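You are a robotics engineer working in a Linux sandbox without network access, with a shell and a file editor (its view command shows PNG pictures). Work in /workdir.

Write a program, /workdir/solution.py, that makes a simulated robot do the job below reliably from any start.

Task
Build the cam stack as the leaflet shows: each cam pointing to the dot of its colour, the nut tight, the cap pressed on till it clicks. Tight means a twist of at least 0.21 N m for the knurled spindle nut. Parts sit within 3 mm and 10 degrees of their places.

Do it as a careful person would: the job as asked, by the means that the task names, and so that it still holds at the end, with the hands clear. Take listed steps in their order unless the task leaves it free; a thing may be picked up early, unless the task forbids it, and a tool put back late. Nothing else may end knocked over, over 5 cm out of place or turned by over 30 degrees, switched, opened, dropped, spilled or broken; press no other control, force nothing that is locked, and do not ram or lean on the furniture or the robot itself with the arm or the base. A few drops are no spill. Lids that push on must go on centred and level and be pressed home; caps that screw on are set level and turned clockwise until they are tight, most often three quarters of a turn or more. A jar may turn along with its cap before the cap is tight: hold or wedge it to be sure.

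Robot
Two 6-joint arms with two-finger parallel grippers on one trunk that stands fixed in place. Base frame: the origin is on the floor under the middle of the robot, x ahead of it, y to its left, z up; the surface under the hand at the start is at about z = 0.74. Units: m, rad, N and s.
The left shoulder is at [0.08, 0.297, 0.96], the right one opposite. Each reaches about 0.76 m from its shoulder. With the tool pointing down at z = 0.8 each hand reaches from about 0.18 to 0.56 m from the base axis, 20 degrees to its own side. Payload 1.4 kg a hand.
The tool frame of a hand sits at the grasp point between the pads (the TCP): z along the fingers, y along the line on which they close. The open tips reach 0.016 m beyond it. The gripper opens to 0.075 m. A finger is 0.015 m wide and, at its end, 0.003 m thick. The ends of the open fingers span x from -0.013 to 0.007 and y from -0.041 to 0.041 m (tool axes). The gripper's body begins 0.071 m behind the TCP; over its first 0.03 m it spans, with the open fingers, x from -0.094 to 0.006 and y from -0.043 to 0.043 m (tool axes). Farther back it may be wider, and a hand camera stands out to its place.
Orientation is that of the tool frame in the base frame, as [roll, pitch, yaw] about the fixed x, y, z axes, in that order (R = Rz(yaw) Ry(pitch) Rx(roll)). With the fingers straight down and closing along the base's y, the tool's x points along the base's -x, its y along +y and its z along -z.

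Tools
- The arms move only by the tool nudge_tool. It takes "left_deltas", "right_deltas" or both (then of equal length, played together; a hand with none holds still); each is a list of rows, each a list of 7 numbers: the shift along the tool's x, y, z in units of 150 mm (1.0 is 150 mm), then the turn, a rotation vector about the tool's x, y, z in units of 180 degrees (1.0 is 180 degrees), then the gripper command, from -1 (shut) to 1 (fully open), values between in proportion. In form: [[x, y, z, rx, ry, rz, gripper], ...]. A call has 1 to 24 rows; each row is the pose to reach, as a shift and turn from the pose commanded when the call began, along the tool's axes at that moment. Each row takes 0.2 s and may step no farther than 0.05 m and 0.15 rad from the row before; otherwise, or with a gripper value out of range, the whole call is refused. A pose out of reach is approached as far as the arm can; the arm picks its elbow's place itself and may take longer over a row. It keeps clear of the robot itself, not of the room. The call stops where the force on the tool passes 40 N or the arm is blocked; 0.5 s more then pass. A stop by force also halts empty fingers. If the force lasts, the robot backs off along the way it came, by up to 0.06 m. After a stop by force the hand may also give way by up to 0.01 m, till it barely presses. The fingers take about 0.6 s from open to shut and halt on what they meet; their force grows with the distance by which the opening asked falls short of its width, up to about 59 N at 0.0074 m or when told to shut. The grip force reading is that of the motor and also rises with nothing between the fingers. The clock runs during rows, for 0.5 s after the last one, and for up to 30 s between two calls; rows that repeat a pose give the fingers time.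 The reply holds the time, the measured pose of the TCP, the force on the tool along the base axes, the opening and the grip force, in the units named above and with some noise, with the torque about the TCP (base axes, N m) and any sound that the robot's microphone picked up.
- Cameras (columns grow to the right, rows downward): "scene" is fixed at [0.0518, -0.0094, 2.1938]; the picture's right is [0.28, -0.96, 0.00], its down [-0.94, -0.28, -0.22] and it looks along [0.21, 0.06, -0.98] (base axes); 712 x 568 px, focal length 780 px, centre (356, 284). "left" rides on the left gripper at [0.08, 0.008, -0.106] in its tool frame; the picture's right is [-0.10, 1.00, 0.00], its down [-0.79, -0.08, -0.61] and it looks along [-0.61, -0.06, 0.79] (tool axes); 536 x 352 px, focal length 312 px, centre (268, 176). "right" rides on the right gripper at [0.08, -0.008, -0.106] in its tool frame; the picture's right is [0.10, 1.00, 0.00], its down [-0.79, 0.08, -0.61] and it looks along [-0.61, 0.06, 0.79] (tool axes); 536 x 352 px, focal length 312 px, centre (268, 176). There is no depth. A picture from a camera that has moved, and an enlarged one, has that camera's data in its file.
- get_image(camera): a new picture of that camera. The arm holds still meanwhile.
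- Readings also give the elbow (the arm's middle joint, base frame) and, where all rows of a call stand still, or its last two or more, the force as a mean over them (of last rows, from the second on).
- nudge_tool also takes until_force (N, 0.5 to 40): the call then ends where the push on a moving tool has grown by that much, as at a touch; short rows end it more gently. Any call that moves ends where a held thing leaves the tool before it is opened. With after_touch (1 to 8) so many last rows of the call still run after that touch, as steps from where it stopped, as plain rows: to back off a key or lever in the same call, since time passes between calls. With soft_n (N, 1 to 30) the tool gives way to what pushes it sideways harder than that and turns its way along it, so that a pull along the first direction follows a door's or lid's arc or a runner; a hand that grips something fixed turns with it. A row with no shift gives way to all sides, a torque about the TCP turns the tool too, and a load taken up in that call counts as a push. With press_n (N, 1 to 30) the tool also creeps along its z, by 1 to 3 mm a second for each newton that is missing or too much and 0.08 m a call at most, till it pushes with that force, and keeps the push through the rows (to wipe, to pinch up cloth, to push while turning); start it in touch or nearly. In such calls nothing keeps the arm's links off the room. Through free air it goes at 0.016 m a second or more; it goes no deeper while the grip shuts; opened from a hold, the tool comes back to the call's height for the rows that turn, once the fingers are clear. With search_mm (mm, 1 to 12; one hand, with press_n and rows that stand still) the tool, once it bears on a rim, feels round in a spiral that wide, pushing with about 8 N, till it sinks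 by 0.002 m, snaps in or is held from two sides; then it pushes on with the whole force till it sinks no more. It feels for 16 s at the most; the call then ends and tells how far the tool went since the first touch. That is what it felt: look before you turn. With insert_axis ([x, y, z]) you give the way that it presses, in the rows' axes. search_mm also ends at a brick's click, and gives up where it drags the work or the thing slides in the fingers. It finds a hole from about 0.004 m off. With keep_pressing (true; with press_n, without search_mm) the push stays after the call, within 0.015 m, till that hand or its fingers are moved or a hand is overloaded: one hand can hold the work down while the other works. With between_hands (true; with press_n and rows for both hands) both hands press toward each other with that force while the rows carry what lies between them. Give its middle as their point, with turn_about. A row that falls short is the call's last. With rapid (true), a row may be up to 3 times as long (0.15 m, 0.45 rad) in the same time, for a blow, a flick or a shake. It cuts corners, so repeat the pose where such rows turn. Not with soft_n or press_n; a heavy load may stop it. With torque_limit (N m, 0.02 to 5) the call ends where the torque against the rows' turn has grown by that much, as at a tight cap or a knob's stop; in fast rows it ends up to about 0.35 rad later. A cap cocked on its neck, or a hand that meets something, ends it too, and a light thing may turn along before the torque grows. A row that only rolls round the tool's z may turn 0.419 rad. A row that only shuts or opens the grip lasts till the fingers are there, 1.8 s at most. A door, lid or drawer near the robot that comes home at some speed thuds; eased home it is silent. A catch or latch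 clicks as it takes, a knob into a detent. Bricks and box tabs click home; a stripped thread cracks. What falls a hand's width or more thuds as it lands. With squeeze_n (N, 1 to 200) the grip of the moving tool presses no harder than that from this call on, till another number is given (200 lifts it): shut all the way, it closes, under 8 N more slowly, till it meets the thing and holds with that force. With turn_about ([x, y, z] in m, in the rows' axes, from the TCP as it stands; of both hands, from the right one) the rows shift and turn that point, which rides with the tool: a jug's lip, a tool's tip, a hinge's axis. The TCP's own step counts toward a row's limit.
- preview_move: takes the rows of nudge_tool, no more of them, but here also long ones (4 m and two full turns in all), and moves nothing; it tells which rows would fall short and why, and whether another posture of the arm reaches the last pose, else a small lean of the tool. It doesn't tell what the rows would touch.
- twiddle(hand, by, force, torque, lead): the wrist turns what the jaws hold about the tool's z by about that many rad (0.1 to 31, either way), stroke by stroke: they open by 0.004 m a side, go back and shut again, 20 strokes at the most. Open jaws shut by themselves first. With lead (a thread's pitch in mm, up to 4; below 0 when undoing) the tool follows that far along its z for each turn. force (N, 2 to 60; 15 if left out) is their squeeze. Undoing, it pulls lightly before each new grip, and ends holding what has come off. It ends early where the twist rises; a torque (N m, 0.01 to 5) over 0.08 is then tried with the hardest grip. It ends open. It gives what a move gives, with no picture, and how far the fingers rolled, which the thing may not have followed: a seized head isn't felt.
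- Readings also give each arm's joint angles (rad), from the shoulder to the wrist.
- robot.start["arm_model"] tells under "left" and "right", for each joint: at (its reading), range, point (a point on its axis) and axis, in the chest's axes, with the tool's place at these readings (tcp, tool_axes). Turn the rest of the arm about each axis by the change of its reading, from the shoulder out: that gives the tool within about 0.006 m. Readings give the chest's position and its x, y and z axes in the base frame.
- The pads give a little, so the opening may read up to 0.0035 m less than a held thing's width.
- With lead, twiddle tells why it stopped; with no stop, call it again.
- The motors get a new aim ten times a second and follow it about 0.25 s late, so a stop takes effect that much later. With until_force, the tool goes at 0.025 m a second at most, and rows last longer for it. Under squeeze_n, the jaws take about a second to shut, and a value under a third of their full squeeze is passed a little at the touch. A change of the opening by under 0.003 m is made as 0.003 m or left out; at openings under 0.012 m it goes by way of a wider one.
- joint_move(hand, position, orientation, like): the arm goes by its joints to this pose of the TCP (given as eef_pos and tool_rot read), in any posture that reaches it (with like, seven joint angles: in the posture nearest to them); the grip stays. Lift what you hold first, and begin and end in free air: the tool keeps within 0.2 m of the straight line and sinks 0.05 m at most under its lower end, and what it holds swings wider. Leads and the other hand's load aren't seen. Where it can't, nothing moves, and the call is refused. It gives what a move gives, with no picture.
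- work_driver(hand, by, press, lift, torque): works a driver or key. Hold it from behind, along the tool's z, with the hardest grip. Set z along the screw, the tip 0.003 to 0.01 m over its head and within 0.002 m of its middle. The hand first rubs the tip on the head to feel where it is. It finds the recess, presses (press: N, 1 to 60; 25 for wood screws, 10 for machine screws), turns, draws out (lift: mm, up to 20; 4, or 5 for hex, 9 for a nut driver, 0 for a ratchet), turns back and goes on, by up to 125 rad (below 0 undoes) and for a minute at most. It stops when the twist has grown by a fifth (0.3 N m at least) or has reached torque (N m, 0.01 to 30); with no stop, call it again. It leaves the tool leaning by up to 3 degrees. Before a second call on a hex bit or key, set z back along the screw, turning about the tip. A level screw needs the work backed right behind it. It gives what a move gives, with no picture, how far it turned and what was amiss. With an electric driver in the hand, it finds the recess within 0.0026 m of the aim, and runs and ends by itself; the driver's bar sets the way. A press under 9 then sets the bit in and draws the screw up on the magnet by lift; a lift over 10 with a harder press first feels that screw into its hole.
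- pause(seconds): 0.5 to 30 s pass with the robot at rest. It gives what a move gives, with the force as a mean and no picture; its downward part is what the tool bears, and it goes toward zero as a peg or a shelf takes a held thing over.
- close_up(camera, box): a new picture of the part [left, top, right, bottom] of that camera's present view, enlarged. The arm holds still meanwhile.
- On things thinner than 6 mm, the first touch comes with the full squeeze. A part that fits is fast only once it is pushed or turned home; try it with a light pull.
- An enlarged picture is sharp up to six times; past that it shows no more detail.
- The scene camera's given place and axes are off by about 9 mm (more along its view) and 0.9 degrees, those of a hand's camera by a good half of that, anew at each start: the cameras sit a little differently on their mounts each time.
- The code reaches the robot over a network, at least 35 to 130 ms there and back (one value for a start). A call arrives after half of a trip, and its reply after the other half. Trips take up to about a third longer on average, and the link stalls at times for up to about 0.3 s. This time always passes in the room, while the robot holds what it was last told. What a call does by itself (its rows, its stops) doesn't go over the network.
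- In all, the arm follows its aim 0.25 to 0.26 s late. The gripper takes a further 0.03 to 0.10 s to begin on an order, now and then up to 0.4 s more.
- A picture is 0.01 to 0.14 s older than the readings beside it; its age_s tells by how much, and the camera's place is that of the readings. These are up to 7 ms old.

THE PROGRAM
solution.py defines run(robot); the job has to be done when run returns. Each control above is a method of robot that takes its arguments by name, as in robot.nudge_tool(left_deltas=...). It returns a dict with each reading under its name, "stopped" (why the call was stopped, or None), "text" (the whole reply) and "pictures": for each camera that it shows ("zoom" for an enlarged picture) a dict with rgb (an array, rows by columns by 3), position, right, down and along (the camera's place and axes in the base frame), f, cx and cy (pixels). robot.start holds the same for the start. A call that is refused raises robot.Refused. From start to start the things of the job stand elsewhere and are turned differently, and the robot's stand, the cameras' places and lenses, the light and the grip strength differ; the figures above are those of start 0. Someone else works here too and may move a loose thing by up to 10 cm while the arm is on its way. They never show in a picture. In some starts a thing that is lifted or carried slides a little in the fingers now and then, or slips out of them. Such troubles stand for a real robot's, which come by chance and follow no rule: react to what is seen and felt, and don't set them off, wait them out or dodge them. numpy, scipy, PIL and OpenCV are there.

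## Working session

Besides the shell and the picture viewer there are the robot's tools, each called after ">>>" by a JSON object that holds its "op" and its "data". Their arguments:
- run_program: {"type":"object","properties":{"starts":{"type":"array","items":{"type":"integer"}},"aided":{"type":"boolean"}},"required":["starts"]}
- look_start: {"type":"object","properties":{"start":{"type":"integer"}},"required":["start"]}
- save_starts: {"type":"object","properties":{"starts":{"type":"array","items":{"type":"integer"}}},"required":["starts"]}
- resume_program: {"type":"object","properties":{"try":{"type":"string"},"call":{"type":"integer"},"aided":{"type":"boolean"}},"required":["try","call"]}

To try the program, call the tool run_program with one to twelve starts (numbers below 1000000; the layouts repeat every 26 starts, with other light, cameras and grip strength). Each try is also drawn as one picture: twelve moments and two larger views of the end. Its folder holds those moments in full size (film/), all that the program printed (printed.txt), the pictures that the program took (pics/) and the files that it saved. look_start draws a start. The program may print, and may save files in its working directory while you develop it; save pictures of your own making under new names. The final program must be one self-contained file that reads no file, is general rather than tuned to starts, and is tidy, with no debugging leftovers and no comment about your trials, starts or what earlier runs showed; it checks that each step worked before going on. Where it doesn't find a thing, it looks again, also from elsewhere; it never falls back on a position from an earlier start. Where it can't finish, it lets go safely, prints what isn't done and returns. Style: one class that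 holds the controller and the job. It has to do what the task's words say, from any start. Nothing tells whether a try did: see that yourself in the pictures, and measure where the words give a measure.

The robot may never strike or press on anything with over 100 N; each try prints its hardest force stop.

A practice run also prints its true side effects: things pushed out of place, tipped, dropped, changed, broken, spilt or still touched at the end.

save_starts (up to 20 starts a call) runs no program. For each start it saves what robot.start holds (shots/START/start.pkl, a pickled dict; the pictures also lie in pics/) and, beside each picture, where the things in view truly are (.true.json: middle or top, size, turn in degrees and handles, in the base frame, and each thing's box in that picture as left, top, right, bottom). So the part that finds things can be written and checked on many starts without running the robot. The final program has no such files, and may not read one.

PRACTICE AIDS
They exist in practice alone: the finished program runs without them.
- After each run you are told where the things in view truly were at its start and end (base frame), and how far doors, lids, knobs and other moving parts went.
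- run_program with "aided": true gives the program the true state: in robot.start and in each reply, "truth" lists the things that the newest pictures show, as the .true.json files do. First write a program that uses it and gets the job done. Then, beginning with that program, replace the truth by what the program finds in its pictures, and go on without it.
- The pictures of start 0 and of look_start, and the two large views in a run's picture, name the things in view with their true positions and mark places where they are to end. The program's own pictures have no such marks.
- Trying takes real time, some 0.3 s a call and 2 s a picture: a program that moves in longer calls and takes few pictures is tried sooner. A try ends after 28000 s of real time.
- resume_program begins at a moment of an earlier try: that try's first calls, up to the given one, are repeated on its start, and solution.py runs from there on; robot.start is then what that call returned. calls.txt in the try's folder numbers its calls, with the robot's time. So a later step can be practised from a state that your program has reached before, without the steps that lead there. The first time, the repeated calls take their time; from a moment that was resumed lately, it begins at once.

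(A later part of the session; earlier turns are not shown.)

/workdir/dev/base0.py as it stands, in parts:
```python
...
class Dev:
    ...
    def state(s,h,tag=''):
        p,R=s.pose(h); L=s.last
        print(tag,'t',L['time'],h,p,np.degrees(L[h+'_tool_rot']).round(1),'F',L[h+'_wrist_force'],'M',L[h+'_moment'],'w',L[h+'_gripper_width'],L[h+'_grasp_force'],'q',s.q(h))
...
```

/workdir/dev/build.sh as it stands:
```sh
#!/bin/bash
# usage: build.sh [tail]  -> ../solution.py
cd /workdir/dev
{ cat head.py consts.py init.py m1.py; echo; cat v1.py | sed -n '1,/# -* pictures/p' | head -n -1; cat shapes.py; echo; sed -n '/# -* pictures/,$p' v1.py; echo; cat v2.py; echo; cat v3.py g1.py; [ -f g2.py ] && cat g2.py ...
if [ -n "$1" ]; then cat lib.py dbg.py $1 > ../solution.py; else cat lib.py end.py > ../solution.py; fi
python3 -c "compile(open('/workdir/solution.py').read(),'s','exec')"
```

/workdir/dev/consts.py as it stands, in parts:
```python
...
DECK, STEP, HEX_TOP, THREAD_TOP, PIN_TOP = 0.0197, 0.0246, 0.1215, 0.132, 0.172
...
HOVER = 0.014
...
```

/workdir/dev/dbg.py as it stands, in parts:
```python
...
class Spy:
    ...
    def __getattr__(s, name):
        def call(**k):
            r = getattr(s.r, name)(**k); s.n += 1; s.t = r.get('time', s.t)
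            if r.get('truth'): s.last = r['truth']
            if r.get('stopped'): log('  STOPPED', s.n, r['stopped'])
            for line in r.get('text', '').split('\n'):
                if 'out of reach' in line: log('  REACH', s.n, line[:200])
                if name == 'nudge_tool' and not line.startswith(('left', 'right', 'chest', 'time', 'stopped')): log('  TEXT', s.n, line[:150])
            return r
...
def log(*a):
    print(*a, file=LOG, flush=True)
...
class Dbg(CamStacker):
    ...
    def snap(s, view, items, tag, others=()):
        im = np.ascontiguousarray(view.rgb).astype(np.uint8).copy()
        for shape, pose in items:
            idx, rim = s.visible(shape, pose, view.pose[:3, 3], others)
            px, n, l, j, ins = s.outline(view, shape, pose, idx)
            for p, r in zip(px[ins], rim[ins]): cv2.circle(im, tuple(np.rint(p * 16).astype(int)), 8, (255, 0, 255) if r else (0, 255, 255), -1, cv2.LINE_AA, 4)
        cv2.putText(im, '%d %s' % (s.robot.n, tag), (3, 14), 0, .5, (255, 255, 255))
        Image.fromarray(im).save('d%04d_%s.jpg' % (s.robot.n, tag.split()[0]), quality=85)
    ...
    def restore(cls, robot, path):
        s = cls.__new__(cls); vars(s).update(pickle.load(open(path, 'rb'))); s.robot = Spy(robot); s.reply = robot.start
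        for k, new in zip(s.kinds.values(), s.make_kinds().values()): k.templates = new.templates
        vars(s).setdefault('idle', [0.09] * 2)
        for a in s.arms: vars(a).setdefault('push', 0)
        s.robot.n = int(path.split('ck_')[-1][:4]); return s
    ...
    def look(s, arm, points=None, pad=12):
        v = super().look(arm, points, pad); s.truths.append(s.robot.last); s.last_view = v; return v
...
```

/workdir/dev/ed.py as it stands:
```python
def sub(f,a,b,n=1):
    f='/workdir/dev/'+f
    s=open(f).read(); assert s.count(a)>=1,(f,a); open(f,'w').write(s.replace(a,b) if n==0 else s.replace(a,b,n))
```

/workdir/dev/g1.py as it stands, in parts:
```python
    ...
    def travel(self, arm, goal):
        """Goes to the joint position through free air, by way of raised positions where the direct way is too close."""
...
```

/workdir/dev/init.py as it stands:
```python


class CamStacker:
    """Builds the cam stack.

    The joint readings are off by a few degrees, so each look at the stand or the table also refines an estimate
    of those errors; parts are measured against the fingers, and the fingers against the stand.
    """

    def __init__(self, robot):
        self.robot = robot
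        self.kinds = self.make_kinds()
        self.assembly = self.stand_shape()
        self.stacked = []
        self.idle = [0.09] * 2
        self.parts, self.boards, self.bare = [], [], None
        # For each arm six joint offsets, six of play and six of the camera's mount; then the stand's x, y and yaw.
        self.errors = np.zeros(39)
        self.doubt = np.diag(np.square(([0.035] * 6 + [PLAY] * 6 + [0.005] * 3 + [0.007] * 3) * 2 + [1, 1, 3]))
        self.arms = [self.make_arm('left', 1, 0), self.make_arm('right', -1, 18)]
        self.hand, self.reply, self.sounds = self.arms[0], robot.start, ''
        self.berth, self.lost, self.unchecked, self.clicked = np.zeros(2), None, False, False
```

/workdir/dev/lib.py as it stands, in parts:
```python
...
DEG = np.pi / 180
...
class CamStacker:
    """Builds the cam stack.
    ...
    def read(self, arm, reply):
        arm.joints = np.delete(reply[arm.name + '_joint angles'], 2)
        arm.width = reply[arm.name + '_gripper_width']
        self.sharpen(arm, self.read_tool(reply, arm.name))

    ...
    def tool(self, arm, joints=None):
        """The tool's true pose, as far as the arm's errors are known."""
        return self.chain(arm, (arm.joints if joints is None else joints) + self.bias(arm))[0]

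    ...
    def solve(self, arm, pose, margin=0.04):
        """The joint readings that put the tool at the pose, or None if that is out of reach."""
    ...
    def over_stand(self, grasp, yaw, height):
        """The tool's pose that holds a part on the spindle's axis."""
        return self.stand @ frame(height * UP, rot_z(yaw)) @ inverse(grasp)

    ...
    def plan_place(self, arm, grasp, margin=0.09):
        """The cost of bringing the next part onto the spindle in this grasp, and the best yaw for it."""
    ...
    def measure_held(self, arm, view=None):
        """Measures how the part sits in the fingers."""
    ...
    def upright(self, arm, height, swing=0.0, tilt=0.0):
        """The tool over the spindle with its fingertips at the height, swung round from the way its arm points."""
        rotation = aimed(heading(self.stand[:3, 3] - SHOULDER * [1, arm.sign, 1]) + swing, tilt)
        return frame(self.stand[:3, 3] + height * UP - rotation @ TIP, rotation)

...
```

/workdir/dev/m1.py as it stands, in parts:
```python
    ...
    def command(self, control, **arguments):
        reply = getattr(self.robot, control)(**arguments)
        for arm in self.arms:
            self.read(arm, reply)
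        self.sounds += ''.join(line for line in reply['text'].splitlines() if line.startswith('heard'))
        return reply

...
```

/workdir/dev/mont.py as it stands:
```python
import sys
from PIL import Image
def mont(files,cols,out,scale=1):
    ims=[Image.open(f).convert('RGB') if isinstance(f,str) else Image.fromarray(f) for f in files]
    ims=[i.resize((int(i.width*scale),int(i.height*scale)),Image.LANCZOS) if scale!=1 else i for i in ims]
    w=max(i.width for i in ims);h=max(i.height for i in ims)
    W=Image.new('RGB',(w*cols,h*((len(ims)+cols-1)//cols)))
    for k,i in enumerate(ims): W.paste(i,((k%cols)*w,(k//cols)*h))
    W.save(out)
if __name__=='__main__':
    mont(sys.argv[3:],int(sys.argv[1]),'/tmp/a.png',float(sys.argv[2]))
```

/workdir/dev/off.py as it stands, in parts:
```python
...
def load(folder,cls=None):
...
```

```bash
cd /workdir/dev && python3 - <<'EOF'
from ed import sub
sub('dbg.py', "('left', 'right', 'chest', 'time', 'stopped')", "('left', 'right', 'chest', 'time', 'stop')")
EOF
cd /workdir/runs; awk '$1>=240 && $1<=335' 036_start0/log.txt | grep -v "learn" | cut -c1-150; awk '$1>=560 && $1<=592' 036_start0/log.txt | cut -c1-150
```

```text
 240   slid to 99.6 [0.7 -0.7 2.8|-0.2 0.1 -0.3] F 1.9
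 246 ON SPINDLE ring 0.76 [-0.0 -0.1 0.1|-0.0 -0.1 0.2]
 246 DONE ring t 420
 246 neg not on spindle yellow 0.12 [0.1 0.1 0.5|-0.1 0.0 -0.5]
 249   identify cam 0.74 ring 0.33 sleeve 0.27 nut 0.37 cap 0.00 [ 5.2 -3.1 -4.7] tilt 90
 251   identify cam 0.69 ring 0.39 sleeve 0.38 nut 0.39 cap 0.00 [-0.2  0.8  4.3] tilt 93
 253   identify cam 0.54 ring 0.38 sleeve 0.37 nut 0.31 cap 0.00 [-10.2   0.9   3.4] tilt 83
 256   identify cam 0.51 ring 0.28 sleeve 0.08 nut 0.27 cap 0.00 [ 8.2  3.  -8. ] tilt 92
 258   identify cam 0.68 ring 0.45 sleeve 0.29 nut 0.35 cap 0.00 [-0.1 -4.5  4.6] tilt 94
 260   identify cam 0.50 ring 0.36 sleeve 0.34 nut 0.37 cap 0.00 [ 0.5  6.9 -0.9] tilt 82
 262   identify cam 0.74 ring 0.34 sleeve 0.25 nut 0.42 cap 0.00 [ 0.1 -6.8 -3.6] tilt 91
 264   identify cam 0.77 ring 0.42 sleeve 0.39 nut 0.36 cap 0.00 [-0.2  2.9  0.6] tilt 93
 266   identify cam 0.48 ring 0.43 sleeve 0.40 nut 0.37 cap 0.00 [-5.4  0.8  8.6] tilt 83
 266 SETBACK RuntimeError('the yellow could not be picked up') fetch < advance < advance
 272   identify cam 0.69 ring 0.37 sleeve 0.38 nut 0.46 cap 0.00 [ 3.4  0.6 -6.1] tilt 93
 274   identify cam 0.68 ring 0.43 sleeve 0.44 nut 0.34 cap 0.00 [ 2.2 -2.2  0.2] tilt 94
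 276   identify cam 0.45 ring 0.38 sleeve 0.32 nut 0.34 cap 0.00 [-0.4  3.3 -3.2] tilt 95
 279   identify cam 0.85 ring 0.50 sleeve 0.37 nut 0.49 cap 0.00 [-0.9 -5.4  1.9] tilt 90
 281   identify cam 0.77 ring 0.43 sleeve 0.45 nut 0.34 cap 0.00 [ 0.4  2.1 -1. ] tilt 93
 283   identify cam 0.49 ring 0.40 sleeve 0.37 nut 0.31 cap 0.00 [-9.9  0.3  6.9] tilt 83
 285   identify cam 0.65 ring 0.36 sleeve 0.48 nut 0.32 cap 0.00 [ 8.2 -0.8 -0.4] tilt 95
 287   identify cam 0.65 ring 0.25 sleeve 0.24 nut 0.28 cap 0.27 [ 1.4  0.7 -8.4] tilt 90
 289   identify cam 0.52 ring 0.38 sleeve 0.36 nut 0.35 cap 0.00 [-5.5  2.2 10. ] tilt 83
 289 SETBACK RuntimeError('the yellow could not be picked up') fetch < advance < advance
 295   identify cam 0.72 ring 0.38 sleeve 0.36 nut 0.38 cap 0.00 [ 4.8 -0.1 -1.6] tilt 87
 297   identify cam 0.60 ring 0.28 sleeve 0.28 nut 0.22 cap 0.00 [-0.7 -0.9 -8.3] tilt 91
 299   identify cam 0.48 ring 0.38 sleeve 0.33 nut 0.36 cap 0.00 [-5.1 -1.3 10. ] tilt 83
 302   identify cam 0.50 ring 0.37 sleeve 0.39 nut 0.29 cap 0.00 [ 1.4 -0.6 -0.2] tilt 86
 303  pick cam left cost 4.8 tilt -33 [518.5 256.3 758.2]
 305    refit cam 0.53 [5.6 2.7 1.1|5.4 -53.2 -5.1]
 313  picked True width 35.3 [-5.5  0.  24. ]
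 314    refit cam 0.74 [-1.6 0.1 9.2|26.1 -155.7 1.5]
 314  stage
 322   identify cam 0.74 ring 0.34 sleeve 0.20 nut 0.28 cap 0.00 [-6.1  1.1  0.9] tilt 3
 323  pick cam left cost 2.0 tilt 6 [320.4 179.5 745.3]
 325    refit cam 0.84 [-0.7 -1.4 -1.8|1.8 1.1 0.5]
 330  picked True width 34.7 [ 3.9  0.  14. ]
 331    refit cam 0.73 [-0.1 0.4 0.3|0.3 -0.0 -0.8]
 331  place yellow left slant 6 [ 4.3 -0.1 13.7]
 333    refit cam 0.72 [0.9 -0.3 -1.3|-0.4 -0.7 -0.2]
 334   lined 2 [-0.0 0.8 0.6|0.3 0.2 -0.1]
 335   slid to 167.5 [0.7 -0.2 -0.5|-0.3 0.1 0.0] F 2.1
 563   swivel -65 twist 0.06 push 0/0 [2.4 -0.1 0.1|-0.3 -0.4 0.4]
 567   swivel -65 twist 0.07 push 0/0 [2.5 0.5 0.2|-0.4 -0.5 0.4]
 571   swivel 43 twist 0.12 push 0/0 [-1.3 -1.3 -0.6|-0.0 -0.1 0.5]
 572   swivel 22 twist 0.11 push 0/-0 [-1.4 -0.8 -0.4|-0.1 0.1 0.4]
 573   swivel 0 twist 0.09 push 0/0 [-0.6 0.2 -0.4|-0.2 -0.1 0.7]
 574   swivel -22 twist 0.08 push 0/2 [1.9 -0.1 0.4|-0.2 -0.2 0.4]
 575   swivel -43 twist 0.10 push 0/0 [2.4 0.2 0.4|-0.3 -0.3 0.5]
 576   swivel -65 twist 0.08 push 0/2 [3.1 -0.7 0.4|-0.2 -0.3 0.3]
 579    track FAILED
 579 SETBACK RuntimeError('the nut is not where it should be') take_nut < run_down < screw_nut < check_step < advance < advance
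 584    learn left stand 0.53/1.00 [2.1 -2.1 0.2|-0.1 -0.2 -0.2] 
 586    learn left stand 0.52/1.00 [2.3 1.8 0.9|-0.1 -0.0 0.0] 
 587 not on spindle nut 0.32 [0.2 1.0 0.5|-0.2 -0.4 0.0]
 591 SETBACK RuntimeError('the nut is not on the spindle') check_step < advance < advance
```

```bash
cd /workdir/runs/036_start0; python3 ../../dev/mont.py 3 0.8 d0249_ident.jpg d0251_ident.jpg d0253_ident.jpg d0302_ident.jpg d0305_refit.jpg d0314_refit.jpg d0579_trackfail.jpg d0586_stand.jpg d0587_seat.jpg
```

```text
(no output)
```

View /tmp/a.png

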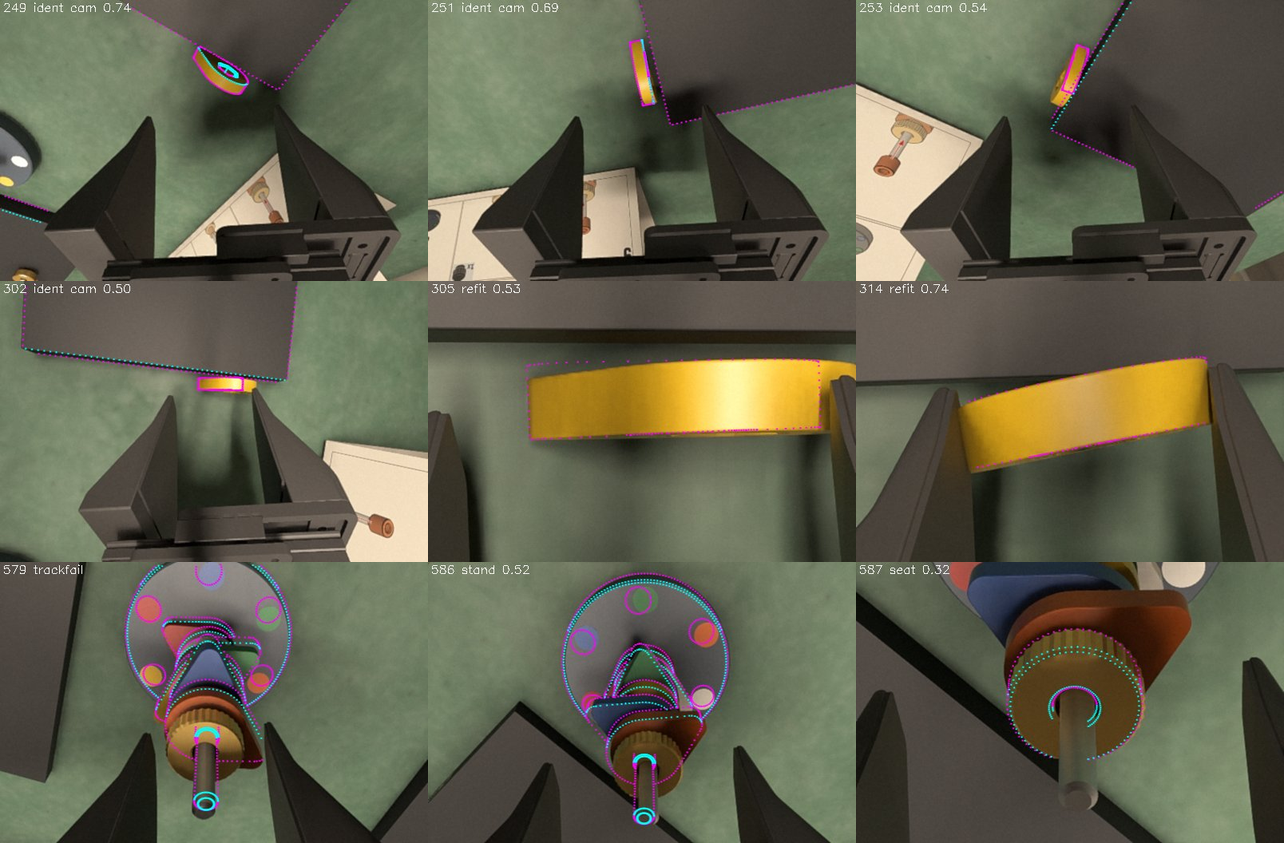

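```bash
cd /workdir/runs; for s in 7 0 18 22; do grep -A2 -E " towed" 036_start$s/log.txt | grep -E "towed|learn" | head -4 | cut -c1-120;  done; awk '$1>=380 && $1<=418' 036_start22/log.txt | cut -c1-150; sed -n '/^39[5-9]/p' 036_start22/calls.txt | cut -c1-200
```

```text
  61  towed [372.2   7.3]
  64    learn right stand 0.76/1.00 [0.3 2.8 1.7|-0.1 0.1 -2.6] 
  59  towed [365.9  43.5]
  61    learn right stand 0.69/1.00 [0.2 3.4 0.4|-0.1 0.0 -1.5] 
  58  towed [412.3  10. ]
  60    learn right stand 0.80/0.92 [4.3 -3.0 2.5|0.4 0.1 -2.6] 
  62    learn right stand 0.80/0.91 [-1.0 -0.7 0.3|0.0 0.2 -0.1] 
  70  towed [414.6   6.5]
  61  towed [374.4  -8.3]
  63    learn right stand 0.71/0.99 [1.4 -1.2 4.3|0.2 -0.0 -2.9] 
 380   identify cam 0.21 ring 0.33 sleeve 0.16 nut 0.07 cap 0.00 [-18.4  -0.3   0.5] tilt 3
 386   identify cam 0.18 ring 0.09 sleeve 0.09 nut 0.04 cap 0.12 [ 10.3 -17.4  14. ] tilt 131
 392   identify cam 0.11 ring 0.11 sleeve 0.27 nut 0.23 cap 0.25 [ 4.7 16.6 10.7] tilt 56
 398   identify cam 0.23 ring 0.13 sleeve 0.25 nut 0.18 cap 0.24 [13.7 24.4  5.4] tilt 15
 399 SETBACK RuntimeError('the right arm was stopped on its way') travel < face < look_around < inspect < fetch < advance < advance
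 403    learn right stand 0.79/0.98 [-1.3 -0.3 0.8|-0.2 0.1 0.1] 
 405   identify cam 0.27 ring 0.59 sleeve 0.36 nut 0.21 cap 0.18 [16.1 -2.   0.1] tilt 94
 405    learn right table 0.67/1.00 [0.0 0.0 -0.4|0.0 0.0 0.0] 
 407   identify cam 0.39 ring 0.73 sleeve 0.36 nut 0.33 cap 0.17 [-0.7  0.5 -0.2] tilt 90
 407    learn right table 0.88/1.00 [0.0 0.0 -3.4|0.0 0.0 0.0] 
 408  pick ring right cost 5.3 tilt -21 [ 545.  -394.4  752. ]
 410    refit ring 0.78 [0.6 2.5 -1.2|0.1 0.1 0.9]
 410    learn right table 0.78/1.00 [0.0 0.0 -1.2|0.0 0.0 0.0] 
 417  picked True width 22.6 [ 3.3  0.  15.2]
 418    refit ring 0.81 [0.3 -1.3 -0.3|-0.2 -0.2 0.3]
 418  stage
395 663.9 s nudge_tool
396 664.0 s get_image
397 668.0 s nudge_tool
398 668.1 s get_image
399 672.2 s nudge_tool
```

```bash
cd /workdir/dev; cat off.py | head -40; cat > o11.py <<'EOF'
exec(open('lib.py').read())
import pickle
st = pickle.load(open('/workdir/runs/036_start18/state.pkl','rb'))
class R: start = st['start']
CamStacker.make_kinds = lambda s: {}
J = CamStacker(R); arm = J.arms[0]; print(arm.limits)
for tilt in (0, 6, 12, 18, 24):
    row = []
    for sw in (0, 30, 45, 55, 65):
        best = 0
        for r in np.arange(0.3, 0.62, 0.002):
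            J.errors[-3:] = 0.06 + r * np.cos(-0.7), 0.3 + r * np.sin(-0.7), 0
            if all(J.solve(arm, J.upright(arm, 0.14, s * sw * DEG, tilt * DEG), 0.04) is not None for s in (1, -1)): best = r
        row.append(int(best * 1e3))
    print(tilt, row)
EOF
python3 o11.py
```

```text
import pickle,glob,sys,os,time,json
D=os.path.dirname(os.path.abspath(__file__))
exec(open(D+'/lib.py').read())
from mont import mont
np.set_printoptions(precision=4,suppress=True,linewidth=200)
KINDS=None
def load(folder,cls=None):
    global KINDS
    d=pickle.load(open(folder+'/state.pkl','rb'))
    cls=cls or CamStacker
    if KINDS is not None: cls.make_kinds=lambda s:KINDS
    J=cls(Record(start=d['start'])); KINDS=J.kinds
    J.errors,J.doubt=d['errors'],d['doubt']
    for a,q in zip(J.arms,d['joints']): a.joints=q
    views=[]
    for v in d['views']:
        w=J.make_view(dict(rgb=v['rgb'],f=v['f'],cx=v['centre'][0]+.5,cy=v['centre'][1]+.5),v['pose'])
        w.free=np.unpackbits(v['free'])[:w.free.size].reshape(w.free.shape)>0
        w.arm=J.arms[v['arm']=='right']; w.arm.cast=v['cast']; w.joints=v['joints']; w.width=.075; J.mask_hand(w); views.append(w)
    things=[]
    for t in d['truths'][::-1]:
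        for x in t or []:
            if not any(y['name']==x['name'] and (('ring' not in x['name'] and 'board' not in x['name']) or np.linalg.norm(np.subtract(y['centre'],x['centre']))<.012) for y in things): things.append(x)
    return J,views,things,d
def draw(J,view,items,scale=1,gamma=1,others=()):
    im=cv2.resize((255*(view.rgb/255.)**gamma).astype(np.uint8),None,fx=scale,fy=scale,interpolation=cv2.INTER_CUBIC)
    for shape,pose in items:
        idx,rim=J.visible(shape,pose,view.pose[:3,3],others)
        px,n,l,j,ins=J.outline(view,shape,pose,idx)
        for p,r in zip(px[ins],rim[ins]): cv2.circle(im,tuple(np.rint(((p+.5)*scale-.5)*16).astype(int)),8,(255,0,255) if r else (0,255,255),-1,cv2.LINE_AA,4)
    return im
[[-2.58309  3.01942]
 [-1.53589  2.05949]
 [ 0.42     3.05433]
 [-1.53589  1.53589]
 [ 0.03491  3.10669]
 [-2.05949  2.05949]]
0 [450, 456, 462, 468, 474]
6 [482, 484, 486, 488, 490]
12 [510, 508, 506, 504, 504]
18 [538, 532, 526, 520, 514]
24 [566, 556, 546, 536, 526]
```

```bash
cd /workdir/runs/036_start22; ls ck_03[5-9]* ck_04[0-1]*; python3 ../../dev/mont.py 3 0.8 d0380_ident.jpg d0386_ident.jpg d0392_ident.jpg d0398_ident.jpg d0405_ident.jpg d0510_trackfail.jpg d0719_trackfail.jpg $(ls pics/*scene* | head -1)
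```

```text
ck_0350_6u.pkl
ck_0353_7.pkl
ck_0399_7r.pkl
ck_0403_7.pkl
ck_0417_7h.pklTraceback (most recent call last):
  File "/workdir/runs/036_start22/../../dev/mont.py", line 11, in <module>
    mont(sys.argv[3:],int(sys.argv[1]),'/tmp/a.png',float(sys.argv[2]))
    ~~~~^^^^^^^^^^^^^^^^^^^^^^^^^^^^^^^^^^^^^^^^^^^^^^^^^^^^^^^^^^^^^^^
  File "/workdir/runs/036_start22/../../dev/mont.py", line 4, in mont
    ims=[Image.open(f).convert('RGB') if isinstance(f,str) else Image.fromarray(f) for f in files]
         ~~~~~~~~~~^^^
    raise UnidentifiedImageError(msg)
PIL.UnidentifiedImageError: cannot identify image file 'pics/000_scene.json'
```

View /tmp/a.png

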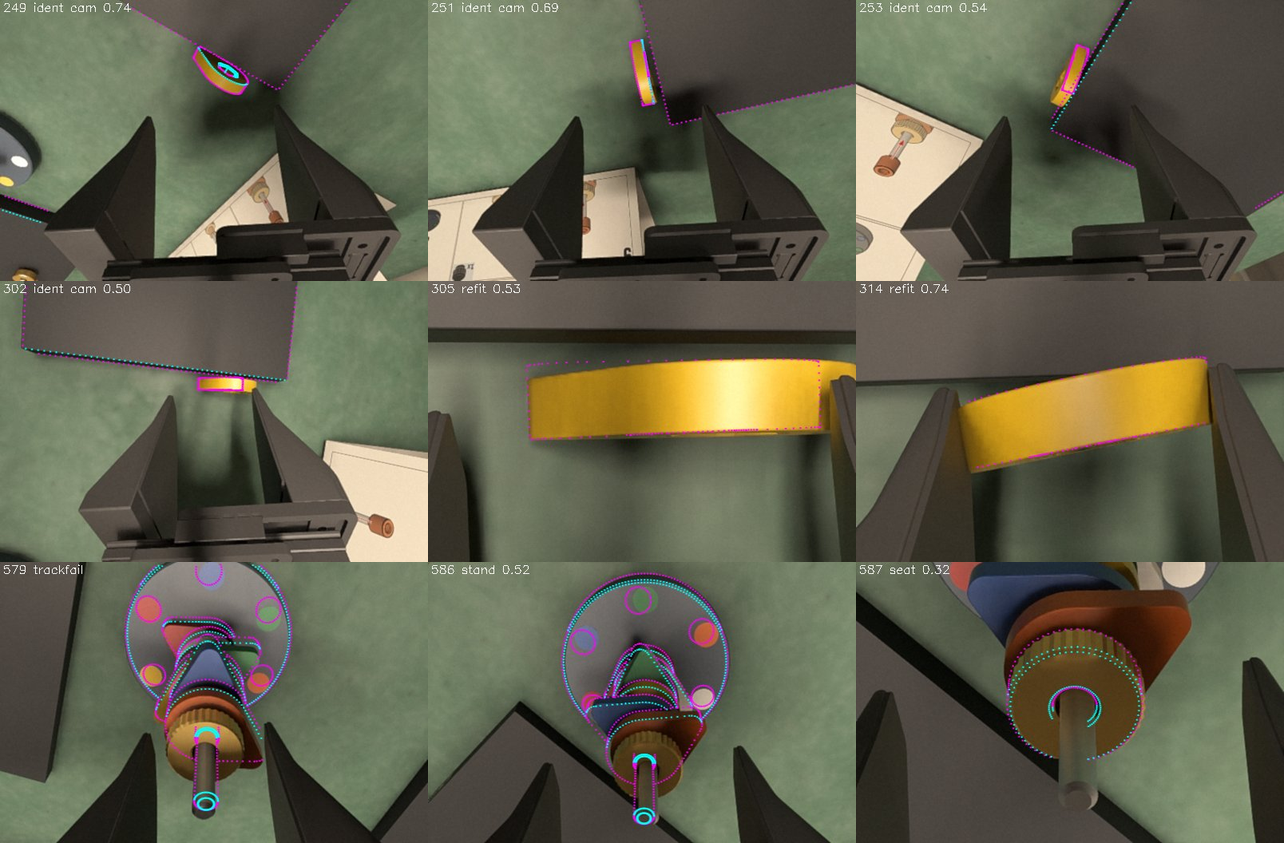

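```bash
cd /workdir/runs/036_start22; awk '$1>=353 && $1<=380' log.txt | cut -c1-130; python3 ../../dev/mont.py 3 0.75 d0380_ident.jpg d0386_ident.jpg d0392_ident.jpg d0398_ident.jpg d0405_ident.jpg d0510_trackfail.jpg d0719_trackfail.jpg pics/000_scene.png
```

```text
 353 ON SPINDLE yellow 0.81 [-0.1 -0.4 -0.5|0.3 0.2 0.7]
 353 DONE yellow t 575
 353 neg not on spindle ring 0.21 [0.0 -0.0 -0.1|-0.3 -0.1 -0.0]
 356   identify cam 0.20 ring 0.36 sleeve 0.20 nut 0.11 cap 0.00 [-15.3  -4.3   0.1] tilt 3
 362   identify cam 0.06 ring 0.15 sleeve 0.08 nut 0.04 cap 0.00 [-18.6  -0.1   0.2] tilt 1
 368   identify cam 0.05 ring 0.05 sleeve 0.11 nut 0.05 cap 0.08 [ 36.8  21.9 -11.6] tilt 132
 374   identify cam 0.06 ring 0.08 sleeve 0.10 nut 0.07 cap 0.08 [ 35.4  21.8 -11.7] tilt 132
 380   identify cam 0.21 ring 0.33 sleeve 0.16 nut 0.07 cap 0.00 [-18.4  -0.3   0.5] tilt 3
```

View /tmp/a.png

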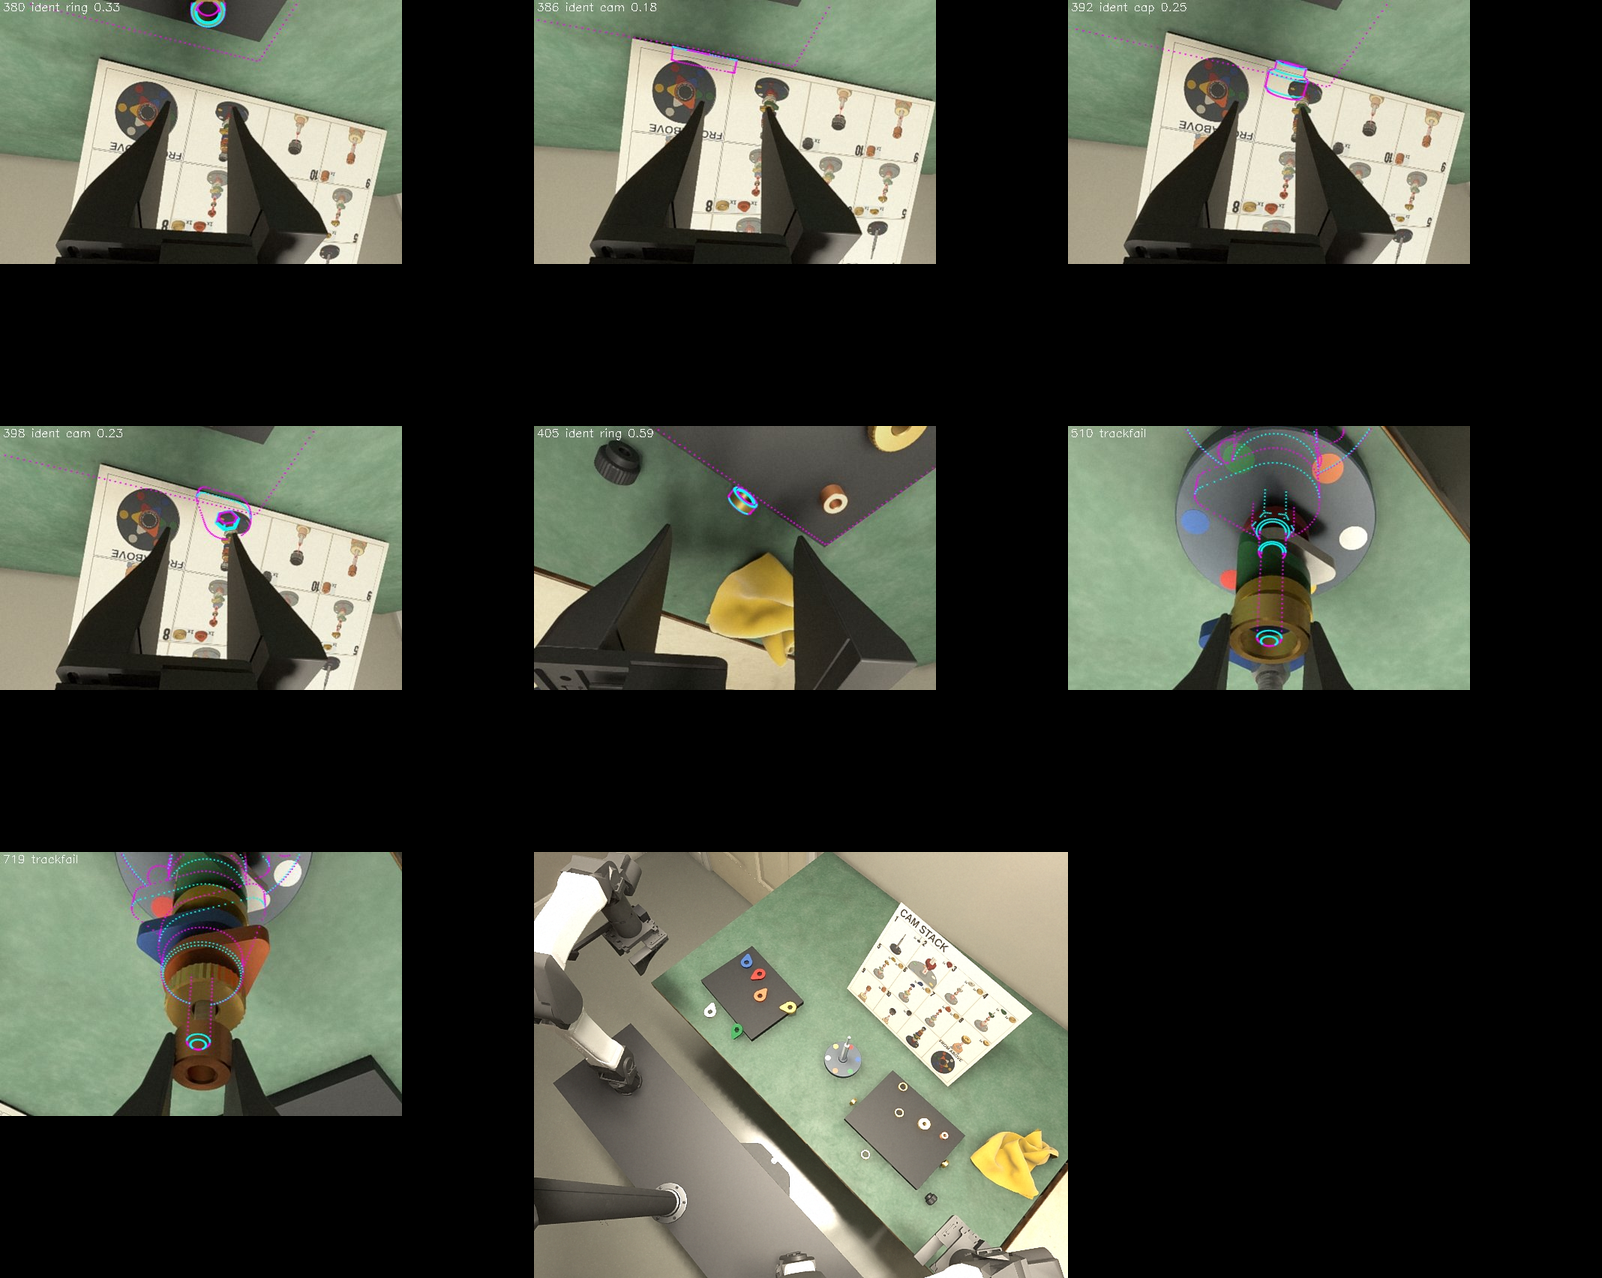

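```bash
cd /workdir/runs/036_start22; grep -E "learn right" log.txt | awk '$1>=140 && $1<=540' | cut -c1-100; awk '$1>=500 && $1<=522' log.txt | grep -v TEXT | cut -c1-120;  awk '$1>=700 && $1<=726' log.txt | grep -v TEXT | cut -c1-120
```

```text
 240    learn right table 0.72/1.00 [0.0 0.0 -0.1|0.0 0.0 0.0] 
 243    learn right table 0.82/1.00 [0.0 0.0 -0.6|0.0 0.0 0.0] 
 251    learn right stand 0.71/0.50 [-0.6 -0.5 2.9|-0.2 0.3 0.0] 
 256    learn right stand 0.75/0.48 [-0.2 0.2 1.6|-0.2 0.2 -0.1] 
 268    learn right stand 0.76/0.90 [0.2 -1.3 1.2|-0.2 0.1 -0.1] 
 299    learn right table 0.76/1.00 [0.0 0.0 0.5|0.0 0.0 0.0] 
 302    learn right table 0.82/1.00 [0.0 0.0 -0.0|0.0 0.0 0.0] 
 311    learn right stand 0.72/0.43 [-2.1 1.4 1.6|0.1 0.1 0.3] 
 316    learn right stand 0.74/0.37 [-1.0 0.5 0.9|-0.2 0.1 0.2] 
 323    learn right stand 0.77/0.97 [1.2 -1.3 0.7|-0.1 0.1 -0.2] 
 403    learn right stand 0.79/0.98 [-1.3 -0.3 0.8|-0.2 0.1 0.1] 
 405    learn right table 0.67/1.00 [0.0 0.0 -0.4|0.0 0.0 0.0] 
 407    learn right table 0.88/1.00 [0.0 0.0 -3.4|0.0 0.0 0.0] 
 410    learn right table 0.78/1.00 [0.0 0.0 -1.2|0.0 0.0 0.0] 
 426    learn right table 0.72/1.00 [0.0 0.0 -1.0|0.0 0.0 0.0] 
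 429    learn right table 0.81/1.00 [0.0 0.0 -1.6|0.0 0.0 0.0] 
 437    learn right stand 0.66/0.44 [-0.1 0.9 0.7|0.0 0.2 0.1] 
 443    learn right stand 0.71/0.35 [-0.2 -0.2 1.4|-0.2 0.0 0.0] 
 453    learn right stand 0.78/0.98 [-0.2 -0.7 0.8|-0.2 0.0 0.0] 
 496    learn right table 0.76/1.00 [0.0 0.0 2.6|0.0 0.0 0.0] 
 499    learn right table 0.84/1.00 [0.0 0.0 0.0|0.0 0.0 0.0] 
 514    learn right stand 0.74/0.94 [-0.5 0.4 -0.3|-0.1 -0.0 0.1] 
 517    learn right stand 0.54/0.21 [-0.5 0.8 -0.5|0.0 0.1 0.0] 
 521    learn right stand 0.74/0.34 [0.7 2.1 -1.0|0.1 -0.2 0.1] 
 533    learn right stand 0.74/0.98 [-0.7 -0.5 0.7|-0.2 -0.0 0.1] 
 507  picked True width 22.6 [ 3.   0.  14.4]
 508    refit ring 0.80 [0.9 0.0 -0.6|-0.0 -0.0 0.1]
 508  place ring right slant 23 [ 2.4  0.1 15.3]
 510    refit ring 0.78 [-0.1 -0.1 0.1|-0.1 0.2 -0.2]
 510    track FAILED
 510 SETBACK RuntimeError('the ring or the spindle is not where it should be') line_up < line_up < slip_over < place < p
 514    learn right stand 0.74/0.94 [-0.5 0.4 -0.3|-0.1 -0.0 0.1] 
 515    refit ring 0.79 [-0.1 -0.2 0.2|-0.0 0.0 -0.1]
 515  place ring right slant 24 [ 2.6  0.1 15. ]
 517    refit ring 0.86 [0.6 0.7 -0.6|0.3 -0.4 0.1]
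 517    learn right stand 0.54/0.21 [-0.5 0.8 -0.5|0.0 0.1 0.0] 
 518   lined 2 [-0.7 0.9 -1.4|0.1 0.1 0.1]
 519   slid to 167.5 [0.2 -2.2 -1.6|-0.0 0.1 -0.2] F 1.6
 520   slid to 131.0 [-0.8 0.9 0.8|-0.1 0.2 0.1] F 2.0
 521    refit ring 0.68 [-0.1 -0.1 0.1|-0.2 0.2 -0.0]
 521    learn right stand 0.74/0.34 [0.7 2.1 -1.0|0.1 -0.2 0.1] 
 705    learn right stand 0.71/0.99 [0.8 0.4 0.7|-0.0 0.0 -6.8] REJECTED
 705    learn right stand 0.71/0.99 [0.0 0.0 0.7|-0.0 0.0 0.0] 
 705 DONE nut t 1239
 705 neg not on spindle sleeve 0.17 [0.1 -0.0 2.1|-0.0 -0.0 0.0]
 707   identify cam 0.19 ring 0.28 sleeve 0.78 nut 0.23 cap 0.16 [ 6.9  1.9 -0.3] tilt 1
 707    learn right table 0.81/1.00 [0.0 0.0 0.2|0.0 0.0 0.0] 
 708  pick sleeve right cost 1.6 tilt 19 [ 599.3 -343.4  765.2]
 710    refit sleeve 0.79 [0.2 2.1 -0.5|-0.6 -0.8 2.5]
 710    learn right table 0.79/1.00 [0.0 0.0 -0.4|0.0 0.0 0.0] 
 716  picked True width 16.6 [ 2.7  0.  10.6]
 717    refit sleeve 0.79 [0.3 0.5 -0.2|1.0 0.7 -2.6]
 717  place sleeve right slant 20 [ 2.2  0.2 11. ]
 719    refit sleeve 0.83 [0.1 0.2 -0.2|-0.2 0.1 0.1]
 719    track FAILED
 719 SETBACK RuntimeError('the sleeve or the spindle is not where it should be') line_up < line_up < slip_over < place <
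 723    learn right stand 0.69/0.83 [-0.2 1.1 -0.9|-0.1 0.2 0.1] 
 724    refit sleeve 0.71 [-0.5 -0.5 0.6|0.1 -0.0 -0.0]
 724  place sleeve right slant 20 [ 2.6  0.2 10.5]
 726    refit sleeve 0.80 [0.5 0.6 -0.6|0.2 0.1 -0.4]
 726    learn right stand 0.65/0.34 [-1.2 1.6 0.9|0.2 0.0 -0.2] 
```

```bash
cd /workdir/runs/036_start22; ls pics | wc -l; ls pics | grep -E "^(35[0-9]|50[5-9]|51[0-7])" | head -20; sed -n '/^50[6-9]\|^51[0-7]\|^35[3-7]/p' calls.txt | tr '\n' ';'; cd ../../dev; cat > o12.py <<'EOF'
exec(open('lib.py').read())
import pickle,sys
np.set_printoptions(precision=3,suppress=True,linewidth=200)
for f in sys.argv[1:]:
    d=pickle.load(open(f,'rb')); a=d['arms'][1]; print(f[-14:], a.joints, a.aim-a.joints, d['errors'][18:24])
EOF
python3 o12.py ../runs/036_start22/ck_0{353_7,399_7r,403_7,507_9h,510_9r,716_12h,719_12r}.pkl
```

```text
382
352_zoom.json
352_zoom.png
354_zoom.json
354_zoom.png
359_zoom.json
359_zoom.png
507_left.json
507_left.png
510_left.json
510_left.png
513_zoom.json
513_zoom.png
353 575.1 s close_up;354 580.2 s nudge_tool;355 584.3 s nudge_tool;356 584.4 s get_image;357 588.9 s nudge_tool;506 848.9 s nudge_tool;507 850.7 s nudge_tool;508 850.8 s close_up;509 855.0 s nudge_tool;510 855.1 s close_up;511 856.1 s nudge_tool;512 857.5 s nudge_tool;513 859.8 s nudge_tool;514 859.8 s close_up;515 860.0 s close_up;516 862.7 s nudge_tool;517 862.8 s close_up;/ck_0353_7.pkl [-0.593 -0.042  1.84   1.458  1.577 -0.603] [-0.006 -0.011  0.005  0.01   0.003 -0.004] [ 0.032  0.    -0.014 -0.095  0.005  0.034]
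ck_0399_7r.pkl [0.366 0.607 1.267 1.033 1.858 0.709] [0. 0. 0. 0. 0. 0.] [ 0.032  0.    -0.014 -0.095  0.005  0.034]
/ck_0403_7.pkl [ 0.714  0.497  1.451  1.164  1.572 -0.044] [ 0.003  0.025  0.02   0.005 -0.013 -0.008] [ 0.032 -0.    -0.013 -0.095  0.005  0.035]
ck_0507_9h.pkl [0.205 1.253 0.534 1.112 1.67  0.217] [ 0.001 -0.028  0.019 -0.003 -0.001  0.002] [ 0.032  0.001 -0.015 -0.095  0.004  0.035]
ck_0510_9r.pkl [ 0.701  0.393  1.556  0.938  1.551 -0.037] [ 0.012 -0.021 -0.019 -0.014 -0.005 -0.01 ] [ 0.032  0.001 -0.015 -0.095  0.004  0.035]
k_0716_12h.pkl [-0.133  1.182  0.584  1.228  1.319 -0.781] [-0.    -0.035  0.018  0.008 -0.002  0.001] [ 0.032  0.001 -0.015 -0.094  0.006  0.036]
k_0719_12r.pkl [ 0.713  0.441  1.459  1.027  1.569 -0.033] [ 0.009 -0.018 -0.024 -0.012  0.012  0.01 ] [ 0.032  0.001 -0.015 -0.094  0.006  0.036]
```

```bash
cd /workdir/runs/036_start22; ls pics | grep json | tr '\n' ' ' | cut -c1-600; echo; cat pics/354_zoom.json | cut -c1-900; grep -cE "close_up|get_image" calls.txt; awk '/close_up|get_image/{n++; if ($1>=353 && $1<=362 || $1>=508 && $1<=517) print n, $0}' calls.txt
```

```text
000_left.json 000_right.json 000_scene.json 003_left.json 006_left.json 008_left.json 010_left.json 013_left.json 015_left.json 017_left.json 020_left.json 022_left.json 023_zoom.json 026_zoom.json 028_zoom.json 032_right.json 034_right.json 037_right.json 039_right.json 041_right.json 044_right.json 046_right.json 048_right.json 051_right.json 052_zoom.json 054_zoom.json 057_zoom.json 060_zoom.json 061_right.json 062_zoom.json 065_right.json 077_zoom.json 081_left.json 085_zoom.json 093_zoom.json 103_left.json 106_zoom.json 115_zoom.json 118_zoom.json 123_zoom.json 136_zoom.json 137_zoom.json

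{"position": [0.3062, -0.1036, 1.0395], "right": [-0.749, 0.6625, -0.0141], "down": [0.4606, 0.5359, 0.7076], "along": [0.4764, 0.5234, -0.7064], "f": 581.7, "cx": 268.9, "cy": 327.8, "age_s": 0.04}
188
91 353 575.1 s close_up
92 356 584.4 s get_image
93 358 589.0 s get_image
94 360 593.5 s get_image
95 362 597.6 s get_image
139 508 850.8 s close_up
140 510 855.1 s close_up
141 514 859.8 s close_up
142 515 860.0 s close_up
143 517 862.8 s close_up
```

```bash
cd /workdir/runs/036_start22; python3 - <<'EOF'
import glob,json
fs=sorted(f for f in glob.glob('pics/*.json') if '000_' not in f and 'true' not in f)
calls=[l.split() for l in open('calls.txt') if 'close_up' in l or 'get_image' in l]
print(len(fs),len(calls))
for c,f in zip(calls,fs):
    if int(c[0]) in (356,358,362,380,405,508,510,517,719,726):
        d=json.load(open(f)); print(c[0],f,d['position'],d['along'],d['age_s'])
EOF
```

```text
188 188
356 pics/401_right.json [0.5189, -0.2897, 0.9123] [0.5439, 0.6496, -0.5312] 0.023
358 pics/403_right.json [0.407, -0.1335, 1.0169] [0.6687, -0.2782, -0.6895] 0.029
362 pics/408_right.json [0.4873, -0.2292, 0.9183] [0.7828, 0.246, -0.5716] 0.043
380 pics/427_right.json [0.486, -0.2299, 0.9175] [0.7764, 0.2459, -0.5804] 0.022
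405 pics/453_right.json [0.4504, -0.3216, 0.9368] [0.3709, -0.5403, -0.7553] 0.026
508 pics/560_zoom.json [0.4871, -0.198, 0.8882] [0.7971, 0.0119, -0.6037] 0.018
510 pics/562_zoom.json [0.286, -0.1233, 1.0074] [0.5362, 0.5818, -0.6116] 0.022
517 pics/570_zoom.json [0.2928, -0.1154, 1.0173] [0.5557, 0.6032, -0.5721] 0.029
719 pics/779_zoom.json [0.2891, -0.117, 1.0183] [0.5219, 0.5591, -0.6442] 0.022
726 pics/786_zoom.json [0.2967, -0.11, 1.0189] [0.537, 0.5702, -0.6217] 0.046
```

```bash
cd /workdir/dev && cat > s4.py <<'EOF'
def run(robot):
    J = Dbg.restore(robot, '/workdir/runs/036_start22/ck_0507_9h.pkl')
    arm = J.arms[1]
    J.measure_held(arm)
    cost, yaw = J.plan_place(arm, arm.held.grasp, 0.06)
    J.travel(arm, J.solve(arm, J.over_stand(arm.held.grasp, yaw, PIN_TOP + 0.0045 + HOVER)))
    log(J.reply['text'])
    for k in range(4):
        v = J.look(arm); J.snap(v, [(J.assembly, J.stand)], 'v'); log(np.round(arm.joints * 1e3))
        r = J.command('pause', seconds=0.5); log(np.round(np.array(r['right_joint angles']) * 1e3))
EOF
./build.sh s4.py
```

```text
(no output)
```

>>> {"op": "resume_program", "data": {"try": "036_start22", "call": 507}}

```text
start 22: the program ran to its end; ended at 860 s after 10 calls; force stops 0; side effects: cams spacer is still touched; picture: runs/037_start22/film.png
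truly, at the start (base frame, m): spindle stand middle [0.533, -0.017, 0.826], turned 73.0 degrees; red cam middle [0.542, 0.356, 0.762], turned 170.0 degrees; brass spacer ring middle [0.463, -0.125, 0.752], turned -2.0 degrees; white cam middle [0.363, 0.374, 0.744], turned 34.0 degrees; brass spacer ring middle [0.382, -0.246, 0.744], turned -47.0 degrees; green cam middle [0.37, 0.262, 0.754], turned -164.0 degrees; brass spacer ring middle [0.514, -0.409, 0.752], turned 2.0 degrees; yellow cam middle [0.531, 0.21, 0.762], turned 139.0 degrees; brass spacer ring middle [0.59, -0.193, 0.762], turned 79.0 degrees; blue cam middle [0.552, 0.419, 0.762], turned 39.0 degrees; brass spacer ring middle [0.527, -0.234, 0.762], turned -8.0 degrees; orange cam middle [0.504, 0.298, 0.762], turned 8.0 degrees; bronze bearing sleeve middle [0.565, -0.359, 0.765], turned -78.0 degrees; knurled spindle nut middle [0.55, -0.301, 0.765], turned -90.0 degrees; black spindle cap middle [0.418, -0.438, 0.755], turned -3.0 degrees; black parts board middle [0.494, 0.333, 0.749], turned -95.0 degrees
truly, at the end (base frame, m): spindle stand middle [0.36, -0.02, 0.826], turned 70.0 degrees; red cam middle [0.366, -0.019, 0.768], turned 10.0 degrees; white cam middle [0.356, -0.015, 0.786], turned 130.0 degrees; green cam middle [0.358, -0.026, 0.804], turned -110.0 degrees; yellow cam middle [0.362, -0.014, 0.822], turned 71.0 degrees; brass spacer ring middle [0.352, -0.031, 0.917], turned 124.0 degrees; blue cam middle [0.364, -0.025, 0.84], turned -50.0 degrees; orange cam middle [0.504, 0.298, 0.762], turned 8.0 degrees; bronze bearing sleeve middle [0.565, -0.359, 0.765], turned -78.0 degrees; knurled spindle nut middle [0.55, -0.301, 0.765], turned -90.0 degrees; black spindle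 cap middle [0.418, -0.438, 0.755], turned -3.0 degrees; black parts board middle [0.51, -0.27, 0.749], turned -90.0 degrees; black parts board middle [0.494, 0.333, 0.749], turned -95.0 degrees
```

```bash
cd /workdir/runs/037_start22; cut -c1-200 log.txt; python3 ../../dev/mont.py 2 0.8 $(ls d*_v.jpg | head -2)
```

```text
 508    refit ring 0.81 [0.8 0.0 -0.6|0.1 -0.0 -0.1]
time: 855.5
left_eef_pos: [0.2383, 0.431, 0.9908]
left_tool_rot: [-3.107, -0.026, 3.087]
left_wrist_force: [2.8, 0.9, 0.2]
left_moment: [-0.02, 0.03, 0.06]
left_gripper_width: 0.0749
left_grasp_force: 0.0
left_joint angles: [-0.534, -0.023, 0.0, 1.81, 1.393, 1.557, -0.588]
left_elbow: [0.0721, 0.3069, 1.2239]
right_eef_pos: [0.3568, -0.0468, 0.9272]
right_tool_rot: [3.135, 0.255, -2.398]
right_wrist_force: [-0.2, 0.8, -2.0]
right_moment: [-0.07, 0.06, -0.11]
right_gripper_width: 0.0226
right_grasp_force: 58.5
right_joint angles: [0.703, 0.396, 0.0, 1.545, 0.946, 1.553, -0.038]
right_elbow: [0.153, -0.2211, 1.204]
right joints allow a turn about the tool's z of: [2.094, -2.094]
chest position: [-0.0001, -0.0001, 0.9601]
chest axes: [[1.0, 0.0, 0.0], [0.0, 1.0, 0.0], [0.0, 0.0, 1.0]]
stops so far: 1
[ 701.  395. 1553.  944. 1552.  -40.]
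[ 703.  396.    0. 1553.  948. 1553.  -40.]
[ 701.  394. 1555.  948. 1551.  -43.]
[ 703.  394.    0. 1550.  949. 1553.  -42.]
[ 702.  394. 1552.  949. 1552.  -42.]
[ 703.  394.    0. 1550.  949. 1553.  -42.]
[ 702.  394. 1551.  949. 1552.  -43.]
[ 703.  394.    0. 1548.  949. 1553.  -42.]
```

```bash
cd /workdir/dev; cat > o12.py <<'EOF'
exec(open('lib.py').read())
import pickle,sys,glob
np.set_printoptions(precision=3,suppress=True,linewidth=200)
def ck(f):
    J=CamStacker.__new__(CamStacker); vars(J).update(pickle.load(open(f,'rb'))); return J
if __name__=='__main__':
  for f in sys.argv[1:]:
    J=ck(f); a=J.arms[1]; print(f[-14:], J.errors[18:24], J.errors[24:30], J.errors[-3:], (J.tool(a)@a.held.grasp)[:3,3] if a.held else '')
EOF
python3 o12.py ../runs/036_start22/ck_0{294*,353_7,399_7r,403_7,507_9h,510_9r,514*,716_12h,719_12r,723*}.pkl 2>&1 | tail -12;  cd ../runs/037_start22;  python3 ../../dev/mont.py 2 0.8 $(ls d*_v.jpg | head -2)
```

```text
Traceback (most recent call last):
  File "/workdir/dev/o12.py", line 8, in <module>
    J=ck(f); a=J.arms[1]; print(f[-14:], J.errors[18:24], J.errors[24:30], J.errors[-3:], (J.tool(a)@a.held.grasp)[:3,3] if a.held else '')
  File "/workdir/dev/o12.py", line 5, in ck
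    J=CamStacker.__new__(CamStacker); vars(J).update(pickle.load(open(f,'rb'))); return J
                                                                 ~~~~^^^^^^^^
FileNotFoundError: [Errno 2] No such file or directory: '../runs/036_start22/ck_0294*.pkl'
```

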